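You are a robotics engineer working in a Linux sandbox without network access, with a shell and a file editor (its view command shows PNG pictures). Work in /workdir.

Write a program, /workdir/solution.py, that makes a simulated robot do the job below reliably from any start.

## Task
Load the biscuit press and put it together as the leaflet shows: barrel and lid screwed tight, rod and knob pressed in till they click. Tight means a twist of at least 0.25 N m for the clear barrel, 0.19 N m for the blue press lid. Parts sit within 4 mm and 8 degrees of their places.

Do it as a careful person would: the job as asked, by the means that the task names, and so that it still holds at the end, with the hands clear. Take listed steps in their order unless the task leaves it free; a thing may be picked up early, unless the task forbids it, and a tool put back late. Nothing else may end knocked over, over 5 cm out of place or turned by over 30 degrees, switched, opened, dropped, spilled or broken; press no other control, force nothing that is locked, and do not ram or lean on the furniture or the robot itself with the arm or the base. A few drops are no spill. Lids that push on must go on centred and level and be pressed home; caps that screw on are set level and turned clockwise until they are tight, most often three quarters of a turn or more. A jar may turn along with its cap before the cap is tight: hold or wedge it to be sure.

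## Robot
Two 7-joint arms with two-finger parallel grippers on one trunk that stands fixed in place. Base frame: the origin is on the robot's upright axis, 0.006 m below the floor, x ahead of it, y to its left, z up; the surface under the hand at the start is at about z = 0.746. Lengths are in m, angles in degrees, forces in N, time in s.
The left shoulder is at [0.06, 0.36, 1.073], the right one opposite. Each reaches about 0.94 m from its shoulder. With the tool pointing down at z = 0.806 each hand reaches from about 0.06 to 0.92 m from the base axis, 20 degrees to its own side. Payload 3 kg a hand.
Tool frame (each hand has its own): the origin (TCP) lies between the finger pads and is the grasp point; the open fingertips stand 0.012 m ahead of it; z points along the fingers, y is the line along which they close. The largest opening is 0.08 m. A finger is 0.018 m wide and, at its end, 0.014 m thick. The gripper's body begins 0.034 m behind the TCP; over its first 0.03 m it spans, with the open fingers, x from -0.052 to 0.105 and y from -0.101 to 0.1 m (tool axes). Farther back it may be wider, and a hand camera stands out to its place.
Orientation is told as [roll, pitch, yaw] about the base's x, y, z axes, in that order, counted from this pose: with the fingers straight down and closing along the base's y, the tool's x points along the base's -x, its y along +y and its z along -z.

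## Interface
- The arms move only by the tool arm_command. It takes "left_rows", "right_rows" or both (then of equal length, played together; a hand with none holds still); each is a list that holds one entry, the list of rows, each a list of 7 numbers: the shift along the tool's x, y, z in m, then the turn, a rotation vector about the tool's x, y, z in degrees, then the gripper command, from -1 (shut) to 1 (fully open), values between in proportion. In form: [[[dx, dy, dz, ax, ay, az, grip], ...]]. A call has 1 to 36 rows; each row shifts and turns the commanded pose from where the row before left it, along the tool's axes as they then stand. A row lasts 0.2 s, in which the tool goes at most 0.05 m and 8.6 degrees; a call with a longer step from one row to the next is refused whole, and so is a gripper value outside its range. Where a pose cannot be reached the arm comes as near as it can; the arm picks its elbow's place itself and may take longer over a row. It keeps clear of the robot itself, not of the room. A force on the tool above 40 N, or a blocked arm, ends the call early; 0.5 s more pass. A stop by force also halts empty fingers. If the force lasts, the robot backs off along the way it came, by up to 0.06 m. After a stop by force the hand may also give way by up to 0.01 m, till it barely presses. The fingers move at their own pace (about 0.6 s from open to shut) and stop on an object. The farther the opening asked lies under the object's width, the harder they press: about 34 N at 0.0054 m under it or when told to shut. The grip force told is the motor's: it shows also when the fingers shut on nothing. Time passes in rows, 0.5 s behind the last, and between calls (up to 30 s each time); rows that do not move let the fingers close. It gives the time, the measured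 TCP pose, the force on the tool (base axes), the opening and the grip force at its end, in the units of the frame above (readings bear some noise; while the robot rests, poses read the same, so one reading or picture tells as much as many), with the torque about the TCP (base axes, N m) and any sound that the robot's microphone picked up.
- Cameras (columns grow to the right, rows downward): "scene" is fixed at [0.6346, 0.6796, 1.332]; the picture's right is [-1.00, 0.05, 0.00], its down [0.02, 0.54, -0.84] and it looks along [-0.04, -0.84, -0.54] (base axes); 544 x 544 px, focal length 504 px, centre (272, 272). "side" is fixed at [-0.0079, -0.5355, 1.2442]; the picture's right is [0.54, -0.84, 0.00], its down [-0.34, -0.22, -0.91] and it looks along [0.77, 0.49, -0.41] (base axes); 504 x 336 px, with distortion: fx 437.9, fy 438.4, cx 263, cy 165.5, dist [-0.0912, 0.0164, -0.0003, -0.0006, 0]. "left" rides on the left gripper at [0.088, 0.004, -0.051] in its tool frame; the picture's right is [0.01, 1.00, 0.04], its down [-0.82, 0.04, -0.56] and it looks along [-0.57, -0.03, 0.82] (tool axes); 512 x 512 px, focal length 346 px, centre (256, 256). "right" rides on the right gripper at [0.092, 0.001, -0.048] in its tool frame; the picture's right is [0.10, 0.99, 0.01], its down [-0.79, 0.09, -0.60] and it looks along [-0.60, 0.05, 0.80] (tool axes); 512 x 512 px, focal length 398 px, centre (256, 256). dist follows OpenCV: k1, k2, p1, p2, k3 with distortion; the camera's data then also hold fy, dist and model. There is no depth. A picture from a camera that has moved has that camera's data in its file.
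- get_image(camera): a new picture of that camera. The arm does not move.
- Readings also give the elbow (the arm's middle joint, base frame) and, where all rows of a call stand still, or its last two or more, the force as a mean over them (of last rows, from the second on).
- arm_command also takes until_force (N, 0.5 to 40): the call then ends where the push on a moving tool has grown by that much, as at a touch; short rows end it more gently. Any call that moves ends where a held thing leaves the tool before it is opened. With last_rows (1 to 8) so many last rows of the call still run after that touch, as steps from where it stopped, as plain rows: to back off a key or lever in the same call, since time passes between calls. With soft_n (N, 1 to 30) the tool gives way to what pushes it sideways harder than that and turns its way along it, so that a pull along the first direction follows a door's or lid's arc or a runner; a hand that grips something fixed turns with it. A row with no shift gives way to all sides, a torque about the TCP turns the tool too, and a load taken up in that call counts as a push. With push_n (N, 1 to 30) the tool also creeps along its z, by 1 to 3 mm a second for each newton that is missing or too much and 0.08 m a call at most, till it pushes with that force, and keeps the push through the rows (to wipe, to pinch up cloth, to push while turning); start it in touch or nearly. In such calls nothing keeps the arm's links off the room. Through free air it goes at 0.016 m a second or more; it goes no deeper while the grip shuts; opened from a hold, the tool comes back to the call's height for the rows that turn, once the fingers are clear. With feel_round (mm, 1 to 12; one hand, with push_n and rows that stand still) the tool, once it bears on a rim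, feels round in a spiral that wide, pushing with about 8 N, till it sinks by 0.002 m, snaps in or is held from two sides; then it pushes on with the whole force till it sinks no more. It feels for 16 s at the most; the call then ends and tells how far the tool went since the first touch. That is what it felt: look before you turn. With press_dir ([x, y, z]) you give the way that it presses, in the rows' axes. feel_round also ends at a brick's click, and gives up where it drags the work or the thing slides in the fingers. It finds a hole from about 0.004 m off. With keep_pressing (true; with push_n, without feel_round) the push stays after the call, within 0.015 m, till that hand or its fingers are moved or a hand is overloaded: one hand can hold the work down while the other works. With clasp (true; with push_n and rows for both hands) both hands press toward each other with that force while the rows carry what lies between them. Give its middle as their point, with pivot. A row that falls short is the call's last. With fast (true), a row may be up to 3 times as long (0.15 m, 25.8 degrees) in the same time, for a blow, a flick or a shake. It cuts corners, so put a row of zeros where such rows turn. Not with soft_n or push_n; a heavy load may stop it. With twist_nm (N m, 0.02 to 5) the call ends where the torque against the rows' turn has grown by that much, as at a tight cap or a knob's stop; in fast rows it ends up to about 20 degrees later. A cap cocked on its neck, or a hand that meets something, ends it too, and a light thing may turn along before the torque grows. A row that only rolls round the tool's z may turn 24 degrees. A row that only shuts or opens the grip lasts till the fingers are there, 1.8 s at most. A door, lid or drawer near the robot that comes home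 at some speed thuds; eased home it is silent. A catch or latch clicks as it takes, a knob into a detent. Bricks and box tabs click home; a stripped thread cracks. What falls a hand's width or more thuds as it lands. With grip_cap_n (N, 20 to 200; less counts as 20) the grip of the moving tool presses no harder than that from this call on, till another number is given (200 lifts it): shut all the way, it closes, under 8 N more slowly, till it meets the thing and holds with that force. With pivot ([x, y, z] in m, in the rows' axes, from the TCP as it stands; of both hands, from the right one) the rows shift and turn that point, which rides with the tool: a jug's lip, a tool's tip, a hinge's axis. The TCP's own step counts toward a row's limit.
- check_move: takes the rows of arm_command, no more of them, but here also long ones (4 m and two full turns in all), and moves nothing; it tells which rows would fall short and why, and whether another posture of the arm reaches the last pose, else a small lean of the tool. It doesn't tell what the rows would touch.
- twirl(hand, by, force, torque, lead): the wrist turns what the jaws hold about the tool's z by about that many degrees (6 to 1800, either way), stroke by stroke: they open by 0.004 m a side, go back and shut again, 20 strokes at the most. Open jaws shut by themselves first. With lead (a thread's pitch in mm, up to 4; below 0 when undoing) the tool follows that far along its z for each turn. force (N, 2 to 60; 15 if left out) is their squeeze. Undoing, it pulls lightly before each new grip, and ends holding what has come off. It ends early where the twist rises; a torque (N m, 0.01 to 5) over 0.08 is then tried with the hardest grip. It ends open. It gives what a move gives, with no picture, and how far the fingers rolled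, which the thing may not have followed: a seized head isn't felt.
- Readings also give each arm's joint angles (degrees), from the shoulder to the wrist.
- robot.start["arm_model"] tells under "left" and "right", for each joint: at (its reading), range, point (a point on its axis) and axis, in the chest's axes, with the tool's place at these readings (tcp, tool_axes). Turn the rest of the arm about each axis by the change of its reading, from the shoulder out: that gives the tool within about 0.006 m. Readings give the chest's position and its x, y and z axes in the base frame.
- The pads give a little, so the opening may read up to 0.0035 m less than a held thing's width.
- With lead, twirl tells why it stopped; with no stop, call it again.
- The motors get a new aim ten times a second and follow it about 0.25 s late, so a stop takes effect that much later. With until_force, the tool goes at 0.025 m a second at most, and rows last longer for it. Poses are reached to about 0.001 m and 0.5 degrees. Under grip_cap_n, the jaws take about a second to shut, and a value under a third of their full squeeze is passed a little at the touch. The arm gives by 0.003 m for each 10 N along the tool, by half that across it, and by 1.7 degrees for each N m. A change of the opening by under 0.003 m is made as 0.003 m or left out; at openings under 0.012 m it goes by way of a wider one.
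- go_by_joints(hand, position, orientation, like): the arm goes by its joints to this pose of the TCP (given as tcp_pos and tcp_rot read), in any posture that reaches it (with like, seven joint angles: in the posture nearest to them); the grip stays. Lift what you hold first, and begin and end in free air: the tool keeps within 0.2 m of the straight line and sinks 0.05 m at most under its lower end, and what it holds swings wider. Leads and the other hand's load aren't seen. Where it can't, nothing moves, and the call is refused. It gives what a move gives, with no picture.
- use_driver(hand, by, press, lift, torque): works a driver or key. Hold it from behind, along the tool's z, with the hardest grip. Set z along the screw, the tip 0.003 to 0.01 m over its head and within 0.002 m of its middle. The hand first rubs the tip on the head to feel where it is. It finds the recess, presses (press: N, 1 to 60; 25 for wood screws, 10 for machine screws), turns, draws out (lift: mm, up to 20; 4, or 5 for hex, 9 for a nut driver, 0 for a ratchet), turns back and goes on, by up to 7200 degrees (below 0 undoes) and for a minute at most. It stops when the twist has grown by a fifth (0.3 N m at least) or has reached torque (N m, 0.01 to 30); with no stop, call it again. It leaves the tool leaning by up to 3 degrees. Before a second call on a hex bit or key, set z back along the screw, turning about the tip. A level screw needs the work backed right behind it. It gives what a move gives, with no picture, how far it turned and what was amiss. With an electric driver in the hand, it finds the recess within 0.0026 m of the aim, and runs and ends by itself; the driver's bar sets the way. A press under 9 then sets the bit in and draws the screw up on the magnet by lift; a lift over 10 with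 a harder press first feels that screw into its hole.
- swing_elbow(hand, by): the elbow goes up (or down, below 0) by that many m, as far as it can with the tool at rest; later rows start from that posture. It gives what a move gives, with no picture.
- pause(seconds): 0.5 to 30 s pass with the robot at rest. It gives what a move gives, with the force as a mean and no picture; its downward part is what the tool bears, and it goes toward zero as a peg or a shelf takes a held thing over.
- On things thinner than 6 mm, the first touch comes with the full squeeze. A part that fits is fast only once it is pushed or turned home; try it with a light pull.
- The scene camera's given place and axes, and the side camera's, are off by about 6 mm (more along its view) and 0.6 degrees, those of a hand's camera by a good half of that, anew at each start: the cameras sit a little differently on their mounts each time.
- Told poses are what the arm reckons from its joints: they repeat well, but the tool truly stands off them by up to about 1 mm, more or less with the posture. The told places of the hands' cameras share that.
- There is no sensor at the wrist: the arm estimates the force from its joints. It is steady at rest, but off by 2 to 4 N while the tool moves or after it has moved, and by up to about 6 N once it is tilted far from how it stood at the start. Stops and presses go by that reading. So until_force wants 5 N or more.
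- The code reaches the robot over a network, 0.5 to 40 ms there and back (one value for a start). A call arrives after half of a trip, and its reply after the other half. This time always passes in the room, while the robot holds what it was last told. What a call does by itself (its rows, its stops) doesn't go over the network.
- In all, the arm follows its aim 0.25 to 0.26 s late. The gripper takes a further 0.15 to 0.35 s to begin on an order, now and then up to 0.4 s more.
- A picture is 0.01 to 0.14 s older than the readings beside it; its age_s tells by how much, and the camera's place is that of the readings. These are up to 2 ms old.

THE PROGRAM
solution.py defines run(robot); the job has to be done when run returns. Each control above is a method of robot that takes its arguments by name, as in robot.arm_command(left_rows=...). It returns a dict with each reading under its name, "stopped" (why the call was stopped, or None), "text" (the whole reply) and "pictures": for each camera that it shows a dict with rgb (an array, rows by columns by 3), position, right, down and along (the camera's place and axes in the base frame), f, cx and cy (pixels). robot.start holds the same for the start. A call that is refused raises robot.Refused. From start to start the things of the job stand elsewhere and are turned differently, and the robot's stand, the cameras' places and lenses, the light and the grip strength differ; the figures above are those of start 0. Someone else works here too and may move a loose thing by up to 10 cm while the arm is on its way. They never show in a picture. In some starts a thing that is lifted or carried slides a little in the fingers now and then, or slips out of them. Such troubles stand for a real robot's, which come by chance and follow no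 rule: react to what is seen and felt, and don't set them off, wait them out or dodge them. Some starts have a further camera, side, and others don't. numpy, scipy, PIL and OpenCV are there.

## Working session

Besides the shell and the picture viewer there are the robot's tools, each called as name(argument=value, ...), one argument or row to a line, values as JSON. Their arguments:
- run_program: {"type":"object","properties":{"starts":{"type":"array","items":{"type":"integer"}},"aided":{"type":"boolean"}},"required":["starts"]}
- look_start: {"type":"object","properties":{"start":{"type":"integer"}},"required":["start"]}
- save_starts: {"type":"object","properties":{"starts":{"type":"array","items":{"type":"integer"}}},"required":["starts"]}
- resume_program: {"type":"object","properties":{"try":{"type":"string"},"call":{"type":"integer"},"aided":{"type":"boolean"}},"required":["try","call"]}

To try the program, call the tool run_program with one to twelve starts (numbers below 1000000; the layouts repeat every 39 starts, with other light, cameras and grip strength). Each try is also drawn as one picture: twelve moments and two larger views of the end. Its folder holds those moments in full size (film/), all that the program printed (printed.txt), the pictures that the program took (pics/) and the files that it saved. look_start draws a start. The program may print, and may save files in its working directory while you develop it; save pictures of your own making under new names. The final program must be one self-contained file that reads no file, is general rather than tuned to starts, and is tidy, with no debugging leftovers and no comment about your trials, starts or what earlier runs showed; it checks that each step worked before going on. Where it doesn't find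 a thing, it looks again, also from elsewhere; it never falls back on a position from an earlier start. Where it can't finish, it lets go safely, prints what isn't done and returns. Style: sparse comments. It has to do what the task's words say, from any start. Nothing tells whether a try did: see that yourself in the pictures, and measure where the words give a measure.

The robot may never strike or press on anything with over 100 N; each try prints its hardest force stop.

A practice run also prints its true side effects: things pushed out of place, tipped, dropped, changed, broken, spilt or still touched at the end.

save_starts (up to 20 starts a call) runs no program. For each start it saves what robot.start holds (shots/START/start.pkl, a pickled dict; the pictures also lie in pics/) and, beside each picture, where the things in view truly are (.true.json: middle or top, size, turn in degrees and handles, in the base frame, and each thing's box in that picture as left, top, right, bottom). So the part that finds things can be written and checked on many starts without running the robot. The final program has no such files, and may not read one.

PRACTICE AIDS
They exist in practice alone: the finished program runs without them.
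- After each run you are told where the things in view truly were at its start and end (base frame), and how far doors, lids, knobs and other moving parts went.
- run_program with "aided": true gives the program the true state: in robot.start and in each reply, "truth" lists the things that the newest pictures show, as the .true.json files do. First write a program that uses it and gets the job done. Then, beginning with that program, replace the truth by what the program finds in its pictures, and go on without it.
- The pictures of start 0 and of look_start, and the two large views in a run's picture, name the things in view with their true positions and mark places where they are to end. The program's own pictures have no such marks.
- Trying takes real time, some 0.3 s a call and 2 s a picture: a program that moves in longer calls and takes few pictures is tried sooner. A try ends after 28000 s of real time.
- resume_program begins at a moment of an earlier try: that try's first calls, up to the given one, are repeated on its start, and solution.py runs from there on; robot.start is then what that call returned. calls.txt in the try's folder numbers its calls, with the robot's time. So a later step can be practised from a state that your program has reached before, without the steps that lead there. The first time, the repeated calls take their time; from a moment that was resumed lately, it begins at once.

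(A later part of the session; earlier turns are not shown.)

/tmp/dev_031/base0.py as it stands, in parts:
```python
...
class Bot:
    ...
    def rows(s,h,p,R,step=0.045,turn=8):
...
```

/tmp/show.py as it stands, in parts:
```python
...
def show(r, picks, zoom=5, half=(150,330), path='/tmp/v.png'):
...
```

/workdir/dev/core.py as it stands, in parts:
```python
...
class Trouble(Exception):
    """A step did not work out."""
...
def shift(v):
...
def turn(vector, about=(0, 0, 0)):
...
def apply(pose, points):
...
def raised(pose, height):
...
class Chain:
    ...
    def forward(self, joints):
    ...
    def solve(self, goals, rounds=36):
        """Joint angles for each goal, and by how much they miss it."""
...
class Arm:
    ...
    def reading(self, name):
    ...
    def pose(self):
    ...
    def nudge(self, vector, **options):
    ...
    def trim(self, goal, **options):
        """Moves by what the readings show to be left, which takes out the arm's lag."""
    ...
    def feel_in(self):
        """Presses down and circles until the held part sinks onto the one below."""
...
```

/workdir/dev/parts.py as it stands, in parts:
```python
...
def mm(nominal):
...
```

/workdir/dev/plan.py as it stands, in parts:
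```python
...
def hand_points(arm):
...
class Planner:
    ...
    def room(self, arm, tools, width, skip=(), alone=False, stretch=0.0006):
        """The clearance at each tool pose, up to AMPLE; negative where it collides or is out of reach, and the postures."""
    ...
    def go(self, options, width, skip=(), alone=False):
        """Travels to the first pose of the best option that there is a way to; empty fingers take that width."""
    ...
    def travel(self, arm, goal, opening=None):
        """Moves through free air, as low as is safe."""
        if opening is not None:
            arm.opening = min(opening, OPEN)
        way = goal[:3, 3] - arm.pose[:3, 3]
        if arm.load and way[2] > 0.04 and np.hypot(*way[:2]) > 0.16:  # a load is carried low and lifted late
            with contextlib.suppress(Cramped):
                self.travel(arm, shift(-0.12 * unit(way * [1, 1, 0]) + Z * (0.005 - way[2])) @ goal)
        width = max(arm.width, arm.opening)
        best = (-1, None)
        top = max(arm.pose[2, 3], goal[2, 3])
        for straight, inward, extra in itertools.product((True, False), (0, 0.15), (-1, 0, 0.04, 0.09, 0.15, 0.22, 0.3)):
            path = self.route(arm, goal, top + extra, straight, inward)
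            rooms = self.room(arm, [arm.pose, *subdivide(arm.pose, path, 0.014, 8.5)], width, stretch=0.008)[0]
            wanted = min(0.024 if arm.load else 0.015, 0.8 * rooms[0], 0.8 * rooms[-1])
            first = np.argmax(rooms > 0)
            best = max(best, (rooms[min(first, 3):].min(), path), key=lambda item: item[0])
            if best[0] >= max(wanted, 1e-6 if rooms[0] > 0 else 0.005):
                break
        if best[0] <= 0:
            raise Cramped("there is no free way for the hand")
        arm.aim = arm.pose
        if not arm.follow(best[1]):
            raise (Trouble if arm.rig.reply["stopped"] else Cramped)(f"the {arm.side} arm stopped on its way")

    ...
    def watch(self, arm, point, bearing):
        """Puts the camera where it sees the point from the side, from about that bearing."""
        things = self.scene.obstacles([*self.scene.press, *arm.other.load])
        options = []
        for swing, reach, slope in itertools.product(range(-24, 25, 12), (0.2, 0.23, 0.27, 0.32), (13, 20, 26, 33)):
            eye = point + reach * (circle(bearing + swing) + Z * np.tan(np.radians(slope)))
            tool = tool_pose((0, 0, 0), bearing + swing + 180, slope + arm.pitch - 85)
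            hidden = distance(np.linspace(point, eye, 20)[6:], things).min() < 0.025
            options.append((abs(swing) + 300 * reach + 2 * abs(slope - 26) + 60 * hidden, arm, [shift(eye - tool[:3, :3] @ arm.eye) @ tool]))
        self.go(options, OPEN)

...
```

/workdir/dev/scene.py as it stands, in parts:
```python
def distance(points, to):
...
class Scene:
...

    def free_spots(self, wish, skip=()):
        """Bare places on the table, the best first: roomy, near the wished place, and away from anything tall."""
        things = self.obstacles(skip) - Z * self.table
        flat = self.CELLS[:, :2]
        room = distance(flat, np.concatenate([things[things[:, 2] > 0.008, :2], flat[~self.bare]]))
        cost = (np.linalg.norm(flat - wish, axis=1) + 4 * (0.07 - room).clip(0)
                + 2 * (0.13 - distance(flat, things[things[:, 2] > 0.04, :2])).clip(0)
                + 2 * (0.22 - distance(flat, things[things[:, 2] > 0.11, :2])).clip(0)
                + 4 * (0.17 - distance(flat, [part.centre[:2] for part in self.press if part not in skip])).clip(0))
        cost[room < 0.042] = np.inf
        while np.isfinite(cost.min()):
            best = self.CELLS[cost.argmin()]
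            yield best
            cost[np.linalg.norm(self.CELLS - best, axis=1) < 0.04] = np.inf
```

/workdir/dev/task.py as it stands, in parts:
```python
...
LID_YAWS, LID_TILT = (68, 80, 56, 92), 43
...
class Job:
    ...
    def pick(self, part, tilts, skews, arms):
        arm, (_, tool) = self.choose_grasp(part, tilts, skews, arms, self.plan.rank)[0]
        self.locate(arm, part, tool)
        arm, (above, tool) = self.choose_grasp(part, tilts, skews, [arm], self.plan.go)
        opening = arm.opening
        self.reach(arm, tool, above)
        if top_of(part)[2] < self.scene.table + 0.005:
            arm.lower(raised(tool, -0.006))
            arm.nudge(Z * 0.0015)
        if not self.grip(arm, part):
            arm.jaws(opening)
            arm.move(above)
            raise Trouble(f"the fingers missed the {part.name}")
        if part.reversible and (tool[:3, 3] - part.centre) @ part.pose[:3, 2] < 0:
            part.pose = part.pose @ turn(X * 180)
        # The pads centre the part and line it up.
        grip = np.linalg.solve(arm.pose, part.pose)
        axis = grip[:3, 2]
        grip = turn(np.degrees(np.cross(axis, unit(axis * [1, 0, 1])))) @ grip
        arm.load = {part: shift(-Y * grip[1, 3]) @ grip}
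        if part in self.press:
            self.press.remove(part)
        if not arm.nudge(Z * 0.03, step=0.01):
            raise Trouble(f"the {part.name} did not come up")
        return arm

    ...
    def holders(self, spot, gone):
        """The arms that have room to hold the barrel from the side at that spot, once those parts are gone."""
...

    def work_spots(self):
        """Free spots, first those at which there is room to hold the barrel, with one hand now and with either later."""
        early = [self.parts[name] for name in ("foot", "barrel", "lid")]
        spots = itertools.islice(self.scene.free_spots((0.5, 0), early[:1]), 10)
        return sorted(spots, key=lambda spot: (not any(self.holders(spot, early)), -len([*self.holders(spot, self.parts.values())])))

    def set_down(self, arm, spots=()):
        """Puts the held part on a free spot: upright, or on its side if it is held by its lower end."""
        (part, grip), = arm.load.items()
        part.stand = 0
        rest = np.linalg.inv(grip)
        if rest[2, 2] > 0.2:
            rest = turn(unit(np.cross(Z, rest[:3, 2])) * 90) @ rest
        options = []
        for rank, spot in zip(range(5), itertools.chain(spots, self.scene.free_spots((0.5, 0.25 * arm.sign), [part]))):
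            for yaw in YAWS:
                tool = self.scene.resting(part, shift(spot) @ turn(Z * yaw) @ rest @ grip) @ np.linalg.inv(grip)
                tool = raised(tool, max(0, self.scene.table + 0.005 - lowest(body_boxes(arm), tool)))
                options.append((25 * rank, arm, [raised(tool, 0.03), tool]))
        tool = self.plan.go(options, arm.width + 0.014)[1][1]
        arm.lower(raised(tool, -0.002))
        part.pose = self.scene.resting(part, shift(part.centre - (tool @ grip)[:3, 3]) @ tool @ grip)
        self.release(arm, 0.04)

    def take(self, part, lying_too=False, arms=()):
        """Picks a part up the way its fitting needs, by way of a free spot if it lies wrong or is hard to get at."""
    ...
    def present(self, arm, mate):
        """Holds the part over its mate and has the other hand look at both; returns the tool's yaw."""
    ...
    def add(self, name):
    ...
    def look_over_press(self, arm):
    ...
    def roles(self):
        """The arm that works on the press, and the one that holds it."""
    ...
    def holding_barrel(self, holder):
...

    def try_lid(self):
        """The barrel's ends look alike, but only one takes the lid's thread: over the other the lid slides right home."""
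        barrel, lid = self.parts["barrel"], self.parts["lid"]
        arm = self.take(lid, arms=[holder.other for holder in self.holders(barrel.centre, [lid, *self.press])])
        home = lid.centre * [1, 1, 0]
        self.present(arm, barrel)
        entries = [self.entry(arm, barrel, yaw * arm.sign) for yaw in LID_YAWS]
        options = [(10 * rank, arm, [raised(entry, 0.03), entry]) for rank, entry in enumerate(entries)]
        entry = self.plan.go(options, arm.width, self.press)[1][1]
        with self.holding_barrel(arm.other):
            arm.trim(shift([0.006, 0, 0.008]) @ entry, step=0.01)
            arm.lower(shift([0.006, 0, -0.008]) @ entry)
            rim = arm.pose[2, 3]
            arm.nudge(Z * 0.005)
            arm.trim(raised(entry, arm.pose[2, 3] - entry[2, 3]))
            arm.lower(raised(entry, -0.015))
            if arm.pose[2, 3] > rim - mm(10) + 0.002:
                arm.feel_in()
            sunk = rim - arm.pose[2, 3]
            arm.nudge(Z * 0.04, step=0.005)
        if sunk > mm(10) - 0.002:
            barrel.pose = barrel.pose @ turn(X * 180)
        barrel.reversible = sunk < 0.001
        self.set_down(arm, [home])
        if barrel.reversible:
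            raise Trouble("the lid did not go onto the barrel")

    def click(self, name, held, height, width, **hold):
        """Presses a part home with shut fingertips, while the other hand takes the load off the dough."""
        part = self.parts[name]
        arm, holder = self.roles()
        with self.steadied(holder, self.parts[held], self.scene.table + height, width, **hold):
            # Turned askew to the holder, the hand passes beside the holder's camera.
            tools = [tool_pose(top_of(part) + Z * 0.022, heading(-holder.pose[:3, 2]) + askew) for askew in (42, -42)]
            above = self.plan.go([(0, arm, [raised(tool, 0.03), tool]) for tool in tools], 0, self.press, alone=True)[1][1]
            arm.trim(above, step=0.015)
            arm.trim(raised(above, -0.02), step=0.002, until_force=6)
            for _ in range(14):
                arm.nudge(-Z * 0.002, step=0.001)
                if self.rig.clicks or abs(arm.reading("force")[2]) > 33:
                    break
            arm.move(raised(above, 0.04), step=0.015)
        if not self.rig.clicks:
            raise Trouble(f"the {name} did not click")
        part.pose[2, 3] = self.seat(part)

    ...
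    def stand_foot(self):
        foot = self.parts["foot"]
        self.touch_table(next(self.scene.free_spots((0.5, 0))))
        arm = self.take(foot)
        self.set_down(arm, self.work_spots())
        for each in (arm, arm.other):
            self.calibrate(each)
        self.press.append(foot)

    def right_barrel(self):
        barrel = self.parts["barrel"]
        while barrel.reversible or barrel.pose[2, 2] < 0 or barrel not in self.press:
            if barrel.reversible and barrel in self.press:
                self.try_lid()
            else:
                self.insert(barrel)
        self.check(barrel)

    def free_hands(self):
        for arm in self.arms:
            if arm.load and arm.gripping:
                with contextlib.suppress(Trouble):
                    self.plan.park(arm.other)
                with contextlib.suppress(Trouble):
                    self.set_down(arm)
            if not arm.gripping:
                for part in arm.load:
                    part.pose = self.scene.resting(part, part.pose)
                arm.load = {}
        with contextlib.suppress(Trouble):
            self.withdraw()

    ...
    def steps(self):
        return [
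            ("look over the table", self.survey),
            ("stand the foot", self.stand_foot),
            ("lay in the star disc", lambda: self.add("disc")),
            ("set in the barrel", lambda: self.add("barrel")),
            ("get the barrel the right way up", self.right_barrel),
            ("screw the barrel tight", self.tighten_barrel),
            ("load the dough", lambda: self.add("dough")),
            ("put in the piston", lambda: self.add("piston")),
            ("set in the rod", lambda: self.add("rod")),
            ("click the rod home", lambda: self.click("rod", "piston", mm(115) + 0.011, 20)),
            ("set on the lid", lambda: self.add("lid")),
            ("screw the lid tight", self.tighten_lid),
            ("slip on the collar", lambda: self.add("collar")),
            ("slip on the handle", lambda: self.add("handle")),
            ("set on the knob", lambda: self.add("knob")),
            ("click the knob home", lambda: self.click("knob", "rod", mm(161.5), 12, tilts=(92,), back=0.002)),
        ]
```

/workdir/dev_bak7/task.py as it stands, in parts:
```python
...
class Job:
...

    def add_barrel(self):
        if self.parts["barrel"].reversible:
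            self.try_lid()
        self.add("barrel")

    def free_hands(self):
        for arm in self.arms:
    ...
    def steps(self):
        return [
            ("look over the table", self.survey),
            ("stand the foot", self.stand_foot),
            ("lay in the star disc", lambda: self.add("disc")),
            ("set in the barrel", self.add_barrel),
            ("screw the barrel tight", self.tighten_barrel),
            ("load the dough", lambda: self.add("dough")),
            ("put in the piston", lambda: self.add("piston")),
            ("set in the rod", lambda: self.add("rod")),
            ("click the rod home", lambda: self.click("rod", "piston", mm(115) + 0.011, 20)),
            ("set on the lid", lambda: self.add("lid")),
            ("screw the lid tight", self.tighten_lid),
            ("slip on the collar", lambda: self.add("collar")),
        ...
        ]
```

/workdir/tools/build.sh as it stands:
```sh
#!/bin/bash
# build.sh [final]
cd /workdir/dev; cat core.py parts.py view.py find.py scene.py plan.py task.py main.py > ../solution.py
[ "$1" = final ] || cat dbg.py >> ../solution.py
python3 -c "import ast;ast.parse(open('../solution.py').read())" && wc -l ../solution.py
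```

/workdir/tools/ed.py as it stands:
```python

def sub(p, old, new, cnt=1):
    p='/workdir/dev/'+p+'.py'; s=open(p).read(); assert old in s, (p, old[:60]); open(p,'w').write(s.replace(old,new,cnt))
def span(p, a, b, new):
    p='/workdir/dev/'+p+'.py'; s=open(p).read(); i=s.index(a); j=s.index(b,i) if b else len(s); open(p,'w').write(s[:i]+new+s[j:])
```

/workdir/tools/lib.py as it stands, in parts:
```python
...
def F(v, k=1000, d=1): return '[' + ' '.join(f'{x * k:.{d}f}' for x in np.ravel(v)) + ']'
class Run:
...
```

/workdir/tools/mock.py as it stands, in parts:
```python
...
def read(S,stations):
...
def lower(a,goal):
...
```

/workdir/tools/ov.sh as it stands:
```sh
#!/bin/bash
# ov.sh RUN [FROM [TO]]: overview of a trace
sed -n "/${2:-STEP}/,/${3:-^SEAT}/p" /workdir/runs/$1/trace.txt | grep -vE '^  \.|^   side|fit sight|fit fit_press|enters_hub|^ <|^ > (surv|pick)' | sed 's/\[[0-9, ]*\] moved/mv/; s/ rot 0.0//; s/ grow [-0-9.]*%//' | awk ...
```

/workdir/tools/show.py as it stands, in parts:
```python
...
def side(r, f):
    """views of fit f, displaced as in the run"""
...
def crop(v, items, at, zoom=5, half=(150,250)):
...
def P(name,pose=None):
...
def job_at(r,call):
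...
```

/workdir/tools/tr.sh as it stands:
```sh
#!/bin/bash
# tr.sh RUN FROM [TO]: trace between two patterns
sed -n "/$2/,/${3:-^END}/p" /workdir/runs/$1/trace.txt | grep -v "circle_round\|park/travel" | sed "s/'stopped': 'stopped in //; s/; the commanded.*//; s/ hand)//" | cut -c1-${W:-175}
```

```bash
cd /workdir && grep -E '^  \. (23[6-9]|24[0-2]) ' runs/043_start138/trace.txt | cut -c1-300; W=150 tools/tr.sh 043_start138 'sink 381' 'STEP 413' | head -22; W=190 tools/tr.sh 043_start138 'SIGHT lid' 'FAILED 486' | grep -v fit | head -32; grep -E '^242' runs/043_start138/calls.txt | cut -c1-400
```

```text
  . 236 go/travel l 21 318 [564.8 69.8 853.1] [-0 -27 -145] F [1 0 2] Tz -0.17 -0.13 w 80.1 0.1  
  . 239 go/travel l 6 322 [515.7 111.2 853.1] [0 -27 -108] F [1 0 1] Tz -0.18 -0.21 w 80.1 0.0  
  . 242 go/travel l 6 328 [463.2 111.7 853.7] [0 -28 -77] F [0 0 2] Tz -0.11 -0.2 w 80.1 0.0 !! {'stopped': 'stopped in row 6 (left hand): the arm was blocked (arm near the other arm);'} 
 > sink 381 right  
  . 382 sink/trim r 1 488 [479.6 17.4 847.0] [0 0 75] F [1 1 1] Tz -0.17 -0.03 w 46.0 29.5  
  . 383 lower/trim r 6 490 [480.2 17.5 845.2] [0 0 75] F [0 2 3] Tz -0.19 -0.04 w 46.0 28.7 !! {row 3 (right:'} 
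  . 384 lower/nudge r 3 491 [480.4 17.6 845.1] [0 0 76] F [-1 -0 10] Tz -0.16 -0.04 w 46.0 29.1  
  . 385 lower/nudge r 1 491 [480.3 17.6 845.2] [0 0 75] F [0 2 3] Tz -0.18 -0.03 w 46.0 28.8  
  . 386 sink/nudge r 1 492 [480.1 17.4 849.7] [0 0 75] F [0 2 2] Tz -0.16 -0.03 w 46.0 28.7  
  . 387 sink/trim r 1 493 [479.6 16.8 848.4] [0 1 75] F [1 2 2] Tz -0.07 -0.03 w 46.0 29.4  
  . 388 lower/trim r 6 494 [480.7 16.7 844.7] [0 1 75] F [-0 2 3] Tz -0.12 -0.04 w 46.0 29.1 !! {row 4 (right:'} 
  . 389 lower/nudge r 3 495 [480.6 16.8 844.6] [0 1 75] F [-1 1 10] Tz -0.18 -0.02 w 46.0 28.9  
  . 390 lower/nudge r 1 496 [480.5 16.6 844.6] [0 1 75] F [0 2 4] Tz -0.14 -0.04 w 46.0 29.5  
  . 391 sink/nudge r 1 497 [480.3 16.5 849.9] [0 1 75] F [2 1 1] Tz -0.17 -0.02 w 46.0 29.2  
  . 392 sink/trim r 1 498 [479.4 17.3 848.3] [0 0 75] F [2 1 2] Tz -0.19 -0.03 w 46.0 28.5  
  . 393 lower/trim r 6 499 [479.1 17.2 845.1] [0 0 75] F [2 2 3] Tz -0.27 -0.03 w 46.0 29.2 !! {row 4 (right:'} 
  . 394 lower/nudge r 3 500 [479.6 17.5 844.8] [1 1 75] F [1 -0 9] Tz -0.33 -0.04 w 46.0 28.9  
  . 395 lower/nudge r 1 501 [479.4 17.4 844.9] [0 1 75] F [1 2 4] Tz -0.35 -0.01 w 46.0 29.1  
  . 396 sink/nudge r 1 501 [479.2 17.2 850.1] [0 1 75] F [1 2 2] Tz -0.26 -0.03 w 46.0 29.2  
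  . 397 sink/trim r 1 502 [480.9 17.3 848.4] [0 0 75] F [-0 2 2] Tz -0.19 -0.03 w 46.0 29.5  
  . 398 lower/trim r 6 504 [481.2 17.4 840.5] [0 0 75] F [0 2 3] Tz 0.01 -0.02 w 46.0 29.3 !! {row 6 (right:'} 
  . 399 lower/nudge r 3 505 [481.3 17.5 840.5] [0 0 75] F [-2 0 10] Tz -0.01 -0.03 w 46.0 28.8  
  . 400 lower/nudge r 1 506 [481.2 17.5 840.5] [0 0 75] F [0 2 3] Tz 0.01 -0.03 w 46.0 28.7  
  . 401 release/jaws r 1 507 [481.2 17.5 840.5] [0 0 75] F [0 2 3] Tz 0.01 -0.05 w 60.1 0.1  
  . 402 release/nudge r 1 508 [480.9 17.5 850.3] [0 0 75] F [2 1 1] Tz -0.22 -0.05 w 60.1 0.0  
  SIGHT lid shift [-1.0 0.5 0.3] turn [-0.0 0.7 -0.0] relerr [-0.7 -0.1 -0.2] blind [0.3 -0.5 -0.4] tilt 0
  . 439 go/travel r 6 570 [481.7 13.5 899.1] [-0 42 -68] F [2 1 2] Tz 0.16 -0.07 w 54.9 28.7  
  . 440 go/travel l 18 574 [464.7 108.3 823.0] [-4 88 96] F [7 -3 2] Tz -0.7 -0.02 w 80.1 0.1  
   side 442 [0.0 0.2 -0.9] 0.69
  . 443 try_lid/steadied l 3 576 [474.0 58.8 822.0] [-6 88 94] F [7 -2 2] Tz -0.83 0.08 w 80.1 0.0  
  . 444 reach/trim l 8 578 [479.7 19.4 820.8] [-7 88 93] F [6 -3 2] Tz -0.64 0.06 w 80.1 0.1  
  . 445 grip/jaws l 1 580 [479.7 19.6 820.9] [-1 88 99] F [6 -3 1] Tz -0.69 0.08 w 45.0 28.5  
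  . 446 try_lid/trim r 3 581 [487.0 13.1 877.4] [-0 42 -68] F [2 -1 2] Tz 0.0 -0.69 w 54.9 28.7  
  . 447 lower/trim r 9 583 [487.1 13.1 869.2] [-0 42 -68] F [3 1 3] Tz -0.08 -0.71 w 54.9 28.9 !! {row 7 (right:'} 
  . 448 lower/nudge r 3 584 [487.2 13.1 869.2] [-0 43 -68] F [2 0 11] Tz -0.02 -0.73 w 54.9 28.7  
  . 449 lower/nudge r 1 585 [487.1 13.1 869.4] [0 42 -68] F [3 1 4] Tz -0.11 -0.7 w 54.9 29.1  
  . 450 try_lid/nudge r 1 586 [487.1 13.1 874.1] [0 42 -68] F [1 0 -1] Tz -0.14 -0.71 w 54.9 29.5  
  . 451 try_lid/trim r 1 586 [481.2 12.9 874.0] [-0 43 -68] F [2 0 2] Tz 0.07 -0.67 w 54.9 28.4  
  . 452 lower/trim r 10 589 [480.8 12.8 859.2] [-0 43 -68] F [2 0 3] Tz -0.08 -0.72 w 54.9 28.6 !! {row 9 (right:'} 
  . 453 lower/nudge r 3 590 [480.9 12.8 859.1] [-0 43 -68] F [0 -0 11] Tz 0.02 -0.81 w 54.9 28.9  
  . 454 lower/nudge r 1 591 [480.9 12.8 859.2] [-0 43 -68] F [2 1 4] Tz -0.06 -0.71 w 54.9 28.8  
  . 455 try_lid/nudge r 8 593 [481.1 13.0 899.6] [-0 43 -68] F [3 -1 -0] Tz -0.05 -0.7 w 54.9 28.7  
  . 456 steadied/jaws l 1 594 [479.8 19.7 820.9] [-1 88 99] F [6 -3 2] Tz -0.72 -0.04 w 79.8 0.2  
  . 457 try_lid/steadied l 5 595 [463.9 108.5 824.1] [1 88 101] F [6 -3 1] Tz -0.59 -0.13 w 79.8 0.0  
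 > set_down 457 right 
  . 458 go/travel r 31 603 [526.9 -456.1 783.6] [0 43 -75] F [2 1 2] Tz -0.09 -0.6 w 54.9 29.3  
  . 459 lower/trim r 16 606 [527.7 -454.0 753.9] [-0 43 -75] F [2 1 2] Tz -0.05 -0.6 w 54.9 28.8 !! {row 16 (right'} 
  . 460 lower/nudge r 3 608 [527.9 -454.1 753.9] [-0 43 -75] F [-1 1 13] Tz -0.1 -0.6 w 54.9 29.3  
  . 461 lower/nudge r 1 608 [527.9 -454.2 753.8] [-0 43 -75] F [2 0 2] Tz -0.1 -0.61 w 54.9 28.6  
  . 462 release/jaws r 1 610 [527.9 -454.2 753.8] [-0 43 -75] F [2 0 2] Tz -0.11 -0.6 w 68.9 0.1  
  . 463 release/nudge r 3 611 [527.9 -454.6 793.5] [-0 43 -75] F [3 1 1] Tz -0.13 -0.58 w 68.9 0.0  
 > pick 465 barrel   
  . 466 go/travel l 12 622 [516.7 16.6 886.2] [-47 -0 -90] F [1 -1 1] Tz -0.14 -0.12 w 79.8 0.0  
  . 472 go/travel l 1 627 [482.4 17.1 876.5] [-0 47 -0] F [2 -1 2] Tz -0.21 0.05 w 60.8 0.1  
  . 473 reach/trim l 8 630 [483.4 16.9 839.9] [-0 47 -0] F [2 -1 2] Tz -0.04 0.05 w 60.8 0.0  
  . 474 grip/jaws l 1 631 [483.3 16.6 840.0] [0 47 0] F [2 -1 2] Tz -0.02 0.05 w 44.7 28.8  
  . 475 pick/nudge l 3 632 [482.6 16.0 869.9] [0 47 0] F [2 -2 -1] Tz -0.07 0.06 w 44.7 28.3  
242 327.5 s arm_command
```

```bash
cd /workdir && tools/ov.sh 043_start143 'STEP.*foot' | head -60
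```

```text
STEP 109 stand the foot
  fit locate foot mv [-2.2 -7.3 0.1] err [0.2 -0.4 0.2] tilt 0 score 0.69 0.72
 > set_down 125 left 
FAILED 126 stand the foot Trouble('the foot slipped out of the fingers') ['stand_foot', 'set_down', 'go', 'travel', 'follow']
   presence foot 0.01/45 disc 0.69/5 barrel 0.46/5 dough 0.72/7 piston 0.68/4 rod 0.30/5 lid 0.79/2 collar 0.67/4 handle 0.63/5 knob 0.70/5
   spot foot [453 -8 746] z1.0 0 score 0.64 rival 0.26 err [1 6 0] tilt 0
STEP 235 stand the foot
  fit locate foot mv [0.5 -5.6 -0.2] err [0.6 -0.5 0.1] tilt 0 score 0.78 0.81
 > set_down 251 right 
  fit calibrate foot mv [-0.2 0.2 0.0] err [0.1 -0.3 0.3] tilt 0 mount [1.2 -1.9 -2.7] [0.10 -0.41 0.05] score 0.76 0.74
  fit calibrate foot mv [-1.3 -0.5 0.0] err [-1.1 -0.9 0.3] tilt 0 mount [-1.0 -4.2 1.2] [0.61 0.29 0.10] score 0.74 0.72
STEP 294 lay in the star disc
  fit locate disc mv [-0.1 -5.7 0.1] err [-0.5 -0.7 1.1] tilt 0 score 0.85 0.88
  SIGHT disc shift [-0.8 -0.3 0.1] turn [-0.2 2.6 0.0] relerr [-1.4 -0.7 0.4] blind [-0.6 -0.4 0.3] tilt 0
 > sink 320 left  
  fit refined disc mv [-0.2 0.3 0.3] err [-0.8 -1.1 0.4] tilt 0  score 0.54 0.55
STEP 332 set in the barrel
  fit locate barrel mv [0.2 -5.8 0.6] rot -0.0 err [-0.0 -0.4 0.5] tilt 90 score 0.53 0.54
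 > set_down 343 left
  fit locate barrel mv [0.5 -0.3 -0.1] err [0.0 -1.6 0.2] tilt 180 score 0.60 0.59
  SIGHT barrel shift [-0.4 1.2 0.5] turn [0.2 0.3 -0.0] relerr [0.5 0.8 0.7] blind [0.8 -0.4 0.1] tilt 180
 > sink 376 left  
  fit refined barrel mv [0.1 0.1 -0.0] err [0.3 0.1 0.4] tilt 180  score 0.58 0.58
STEP 393 get the barrel the right way up
 > try_lid 393
  fit locate lid mv [1.3 -2.7 -0.1] err [0.6 -0.4 0.6] tilt 0 score 0.84 0.86
  SIGHT lid shift [-3.9 0.2 0.7] turn [-0.2 -0.4 -0.2] relerr [0.5 -0.4 -0.4] blind [4.4 -0.6 -1.1] tilt 0
 > set_down 437 right 
FAILED 438 get the barrel the right way up Trouble('the lid slipped out of the fingers') ['right_barrel', 'try_lid', 'set_down', 'go', 'travel', 'follow']
   presence foot 0.65/1 dough 0.62/7 piston 0.71/4 rod 0.30/5 lid 0.78/480 collar 0.69/4 handle 0.63/5 knob 0.67/6
   press err [0.9 -0.5 0.3]
STEP 548 get the barrel the right way up
  fit locate barrel mv [-1.4 0.0 -0.2] err [-0.7 -0.1 1.2](old) tilt 180 score 0.71 0.65
 > set_down 558 left
  fit locate barrel mv [-1.3 8.7 -0.1] rot -0.2 err [3.0 7.4 -3.3] tilt 90 score 0.31 0.31
FAILED 573 get the barrel the right way up Trouble("something is in the fingers' way") ['right_barrel', 'insert', 'take', 'pick', 'reach']
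   presence foot 0.00/119 barrel 0.24/7 dough 0.69/7 piston 0.69/4 rod 0.32/5 lid 0.78/2 collar 0.69/4 handle 0.64/5 knob 0.70/6
   spot barrel [423 260 757] z0.0 0 score 0.29 rival 0.22 err [2 1 -3] tilt 90
   press err [-0.1 1.5 -13.7]
STEP 684 get the barrel the right way up
  fit locate barrel mv [-3.9 0.1 2.6] rot -0.5 err [-3.0 -0.1 -0.6] tilt 90 score 0.52 0.48
 > set_down 694 left
  fit locate barrel mv [1.4 -0.2 4.0] err [2.4 -2.4 -13.7] tilt 180 score 0.50 0.52
FAILED 721 get the barrel the right way up Trouble('the press is not where it was') ['right_barrel', 'insert', 'present', 'side_views', 'locate_press', 'fit_pre
 > set_down 722 left
   presence foot 0.01/175 barrel 0.48/18 dough 0.70/7 piston 0.71/4 rod 0.29/5 lid 0.79/2 collar 0.70/4 handle 0.63/5 knob 0.69/6
   press err [112.4 -94.5 0.3]
STEP 837 get the barrel the right way up
  fit locate barrel mv [0.3 1.9 3.8] err [1.1 -2.6 -13.9] tilt 180 score 0.50 0.51
FAILED 847 get the barrel the right way up Cramped('there is no room for the hand') ['right_barrel', 'insert', 'present', 'go', 'rank']
 > set_down 847 left
END t 1008 k 0.9345 table 0.7346 cpu 179
SEAT foot [0 0 -0] disc [-2 0 -0]
```

```bash
cd /workdir
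cat /tmp/mockout.txt; cat > /tmp/s.py <<'EOF'
exec(open('/workdir/tools/show.py').read())
r=Run('043_start138'); j=job_at(r,242)
for a in j.arms:
    q=a.reading('joint angles'); t,p,ax=a.chain.forward(q[None]); print(a.side,q,'model',a.chain.solve(a.pose)[0].round(0)); print((p[0,3:]*1000).round(0), ax[0,4:].round(2), F(a.pose[:3,3]))
    print(j.plan.room(a,a.pose,a.width)[0], distance(hand_points(a),hand_points(a.other)).min(), a.pitch)
    A=hand_points(a); print(F(apply(np.linalg.inv(a.pose),A[distance(A,hand_points(a.other)).argmin()])))
EOF
python3 /tmp/s.py; ls runs/043_start138/film
```

```text
left [-37.9  25.   65.5 151.8  25.    0.  -80.3] model [[  14.   11.   19.  145.   76.   16. -117.]]
[[ 236.  402. 1345.]
 [ 353.  200. 1029.]
 [ 353.  200. 1029.]
 [ 453.  158.  942.]] [[-0.11  0.46  0.88]
 [-0.03  0.89 -0.46]
 [-0.11  0.46  0.88]] [463.2 111.7 853.7]
[0.0105] 0.017145176515458053 32.093566078589106
[-53.0 0.0 -43.0]
right [ 47.2  19.6  -5.3 124.2   2.5  36.2 -34.4] model [[ 24.  20.  17. 124. -11.  37. -25.]]
[[ 190. -231. 1343.]
 [ 413.  -39. 1082.]
 [ 413.  -39. 1082.]
 [ 481.   17.  976.]] [[ 0.45  0.38 -0.81]
 [-0.65  0.76 -0.01]
 [ 0.   -0.   -1.  ]] [480.7 16.8 875.3]
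[0.0121] 0.017145176515458053 36.28959673090543
[-53.0 16.0 -43.0]
00_0s.png
01_35s.png
02_59s.png
03_128s.png
04_181s.png
05_254s.png
06_318s.png
07_441s.png
08_606s.png
09_804s.png
10_925s.png
11_998s.png
```

```bash
cd /workdir && cat > /tmp/e.py <<'EOF'
exec(open('tools/ed.py').read())
span('task', '    def try_lid(', '    def click(', '''    def try_lid(self):
        """The barrel's ends look alike, but only one takes the lid's thread: over the other the lid slides right home."""
        barrel, lid = self.parts["barrel"], self.parts["lid"]
        self.set_down(self.take(barrel, lying_too=True), self.work_spots(barrel, [lid]))
        press, self.press[:] = self.press[:], [barrel]
        try:
            self.look_over_press(self.roles()[0])
            arm = self.take(lid, arms=[holder.other for holder in self.holders(barrel.centre, [barrel, lid])])
            home = lid.centre * [1, 1, 0]
            self.present(arm, barrel)
            entries = [self.entry(arm, barrel, yaw * arm.sign) for yaw in LID_YAWS]
            options = [(10 * rank, arm, [raised(entry, 0.03), entry]) for rank, entry in enumerate(entries)]
            entry = self.plan.go(options, arm.width, [barrel])[1][1]
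            with self.holding_barrel(arm.other):
                arm.trim(shift([0.006, 0, 0.008]) @ entry, step=0.01)
                arm.lower(shift([0.006, 0, -0.008]) @ entry)
                rim = arm.pose[2, 3]
                arm.nudge(Z * 0.005)
                arm.trim(raised(entry, arm.pose[2, 3] - entry[2, 3]))
                arm.lower(raised(entry, -0.015))
                if arm.pose[2, 3] > rim - mm(10) + 0.002:
                    arm.feel_in()
                sunk = rim - arm.pose[2, 3]
                arm.nudge(Z * 0.04, step=0.005)
        finally:
            self.press[:] = press
        if sunk > mm(10) - 0.002:
            barrel.pose = barrel.pose @ turn(X * 180)
        barrel.reversible = sunk < 0.001
        self.set_down(arm, [home])
        if barrel.reversible:
            raise Trouble("the lid did not go onto the barrel")

''')
span('task', '    def right_barrel(', '    def free_hands(', '''    def add_barrel(self):
        if self.parts["barrel"].reversible:
            self.try_lid()
        self.add("barrel")

''')
sub('task', '''("set in the barrel", lambda: self.add("barrel")),
            ("get the barrel the right way up", self.right_barrel),''', '''("set in the barrel", self.add_barrel),''')
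span('task', '    def work_spots(', '    def set_down(', '''    def work_spots(self, part, gone):
        spots = itertools.islice(self.scene.free_spots((0.48, 0), [part], apart=0.1), 10)
        return sorted(spots, key=lambda spot: -len([*self.holders(spot, [part, *gone])]))

''')
sub('task', 'self.work_spots()', 'self.work_spots(foot, self.parts.values())')
sub('task', '''        if part in self.press:
            self.press.remove(part)
        if not arm.nudge''', '''        if not arm.nudge''')
sub('scene', 'def free_spots(self, wish, skip=()):', 'def free_spots(self, wish, skip=(), apart=0.17):')
sub('scene', '4 * (0.17 - distance(flat, [part', '4 * (apart - distance(flat, [part')
sub('plan', '''(Trouble if arm.rig.reply["stopped"] else Cramped)''', '''(Trouble if "force" in str(arm.rig.reply["stopped"]) else Cramped)''')
sub('plan', '(0.2, 0.23, 0.27, 0.32)', '(0.215, 0.245, 0.28, 0.32)')
EOF
python3 /tmp/e.py && tools/build.sh; grep -h "'stopped'" runs/0*/trace.txt | sed -E "s/.*'stopped': 'stopped in row [0-9]+ \((left|right) hand\)//; s/[0-9.]+/N/g" | cut -c1-70 | sort | uniq -c | sort -rn | head; grep -ho "stopped in row[^'\"]*" runs/00*/printed.txt runs/01*/printed.txt | sed -E 's/[0-9.]+/N/g' | cut -c1-110 | sort | uniq -c | sort -rn | head -8; for s in 139 142; do tools/ov.sh 043_start$s 'STEP.*star' | grep -E 'SIGHT|refined|STEP' | sed 's/  fit refined/  chk/; s/mv \[[^]]*\] //' | awk '/STEP/{printf "%s: ", $2; next} {print}'; done
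```

```text
1809 ../solution.py
    688 :'} 
    326 : '} 
     47 '} 
     10 : the held thing left the tool; the commanded p'} 
      8 : the torque grew by the amount asked; the com'} 
      7 : the torque grew by the amount asked; the co'} 
      6 : the held thing left the tool; the commanded '} 
      5 : the torque grew by the amount asked; the comm'} 
      5 : it sank and bears again, or is held from tw', 'the right tool went s
      3 : the held thing left the tool; the commanded'} 
      8 stopped in row N (left hand): the force on t
      5 stopped in row N (left hand): the held thing left the tool; the commanded pose is now the measured one
      5 stopped in row N (left hand): the force on the tool changed by as much as was asked; the commanded pose now li
      5 stopped in row N (left hand)
      1 stopped in row N (left hand): the force on th
168:   SIGHT disc shift [0.4 -0.9 -0.2] turn [0.0 -0.4 0.0] relerr [-0.1 -0.7 -0.8] blind [-0.5 0.3 -0.6] tilt 1
  chk disc err [0.5 -0.6 0.7] tilt 0  score 0.67 0.69
206:   SIGHT barrel shift [-0.0 -0.3 0.0] turn [-0.1 0.3 0.0] relerr [0.8 -0.2 -0.4] blind [0.9 0.1 -0.4] tilt 0
  chk barrel err [0.1 0.3 0.3] tilt 0  score 0.54 0.54
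267: 383:   SIGHT lid shift [-2.6 0.6 0.2] turn [-0.1 0.5 -0.1] relerr [-1.5 0.0 -0.2] blind [1.1 -0.5 -0.4] tilt 0
  chk barrel err [0.0 -0.9 -0.8] tilt 0  score 0.54 0.56
444: 512:   SIGHT dough shift [0.8 1.6 -11.1] turn [0.1 0.7 -0.0] relerr [0.1 1.7 2.0] blind [-0.7 0.2 13.1] tilt 1
  chk dough err [0.8 0.6 1.3] tilt 0  score 0.53 0.47
561:   SIGHT piston shift [0.1 0.1 0.7] turn [-0.1 -1.0 -0.0] relerr [-0.3 0.5 1.1] blind [-0.4 0.4 0.4] tilt 1
  chk piston err [0.9 -0.7 0.0] tilt 0  score 0.54 0.50
602:   SIGHT rod shift [-0.1 -0.2 0.4] turn [0.0 -0.1 0.0] relerr [0.1 -0.4 1.1] blind [0.1 -0.2 0.6] tilt 0
  chk rod rot -0.3 err [0.8 -0.6 0.4] tilt 0  score 0.37 0.33
647: 666:   SIGHT lid shift [-1.2 -0.6 1.1] turn [-0.1 0.1 -0.1] relerr [-0.8 0.1 1.5] blind [0.4 0.7 0.4] tilt 0
  chk lid err [0.4 1.1 1.2] tilt 0  score 0.71 0.68
730: 804:   SIGHT collar shift [-0.1 -0.5 -0.2] turn [0.0 -0.7 0.0] relerr [-0.3 0.2 1.7] blind [-0.2 0.7 1.9] tilt 0
  chk collar err [0.1 0.2 0.7] tilt 0  score 0.72 0.71
846:   SIGHT handle shift [-1.0 2.0 -0.8] turn [0.1 -0.1 -0.1] relerr [0.4 1.8 0.9] blind [1.4 -0.2 1.6] tilt 1
  chk handle rot 0.6 err [0.1 1.7 -0.1] tilt 0  score 0.64 0.57
892:   SIGHT knob shift [-0.0 0.2 1.3] turn [0.0 -2.2 -0.0] relerr [-0.9 0.1 0.8] blind [-0.9 -0.1 -0.5] tilt 0
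  chk knob err [0.3 -0.5 -2.1] tilt 0  score 0.53 0.51
933: 168:   SIGHT disc shift [0.3 -0.0 0.1] turn [-0.2 -0.0 -0.0] relerr [-0.0 -1.0 0.2] blind [-0.4 -0.9 0.2] tilt 0
  chk disc err [0.6 -0.5 0.6] tilt 0  score 0.71 0.72
206:   SIGHT barrel shift [0.1 -0.9 0.5] turn [-0.1 0.1 0.0] relerr [0.3 -0.4 0.9] blind [0.2 0.5 0.4] tilt 0
  chk barrel err [-0.7 0.7 0.6] tilt 0  score 0.46 0.39
276:   SIGHT lid shift [-2.0 0.8 0.3] turn [0.0 0.2 0.0] relerr [-0.4 0.2 -0.3] blind [1.6 -0.7 -0.6] tilt 0
  chk barrel err [-0.1 0.3 -0.2] tilt 0  score 0.46 0.42
338: 407:   SIGHT dough shift [0.8 -1.3 -0.7] turn [0.1 -0.1 0.0] relerr [0.1 -1.4 2.0] blind [-0.7 -0.0 2.7] tilt 0
  chk dough err [-0.5 0.5 -0.6] tilt 0  score 0.58 0.55
455:   SIGHT piston shift [-0.5 -0.2 0.4] turn [0.1 -1.2 0.0] relerr [-1.0 -0.5 0.6] blind [-0.5 -0.4 0.2] tilt 0
  chk piston err [0.5 0.2 0.5] tilt 0  score 0.56 0.54
497:   SIGHT rod shift [-0.1 -0.2 0.6] turn [-0.1 -0.0 0.0] relerr [0.1 -0.2 0.8] blind [0.2 0.1 0.2] tilt 0
  chk rod rot -0.2 err [-1.0 0.2 1.2] tilt 0  score 0.45 0.41
542: 560:   SIGHT lid shift [-2.2 0.4 0.9] turn [-0.2 0.1 -0.2] relerr [-2.2 -0.0 -0.1] blind [-0.0 -0.4 -1.1] tilt 0
  chk lid err [0.1 0.8 2.0] tilt 0  score 0.74 0.73
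642: 723:   SIGHT collar shift [0.9 -0.7 1.0] turn [-0.0 -0.2 0.0] relerr [0.0 -0.2 0.5] blind [-0.9 0.4 -0.4] tilt 1
  chk collar err [0.9 -0.1 0.5] tilt 0  score 0.67 0.69
766:   SIGHT handle shift [-0.1 1.8 0.5] turn [-0.0 0.0 -0.0] relerr [0.0 2.4 -1.1] blind [0.1 0.7 -1.6] tilt 1
  chk handle err [-0.6 0.1 0.2] tilt 0  score 0.57 0.46
817:   SIGHT knob shift [0.7 0.1 1.0] turn [-0.0 -3.3 -0.0] relerr [-0.3 0.1 0.7] blind [-1.0 -0.0 -0.3] tilt 0
  chk knob err [0.1 0.7 -1.6] tilt 0  score 0.52 0.49
858: 
```

```bash
cd /workdir && cat > /tmp/s.py <<'EOF'
exec(open('/workdir/tools/show.py').read())
r=Run('043_start142'); rows=[]
for name in ('lid','handle','knob'):
    f=[f for f in r.fits if f['who']=='sight' and name in f['group']][-1]
    pose=f['result'][0]@f['group'][name]; ims=[]
    for v in side(r,f):
        ims.append(crop(v,[(P(name),pose,(0,255,0))],pose[:3,3],zoom=4 if name!='knob' else 6,half=(240,150)))
    rows.append(np.hstack(ims))
Image.fromarray(np.vstack(rows)).save('/tmp/v.png')
EOF
python3 /tmp/s.py
```

```text
(no output)
```

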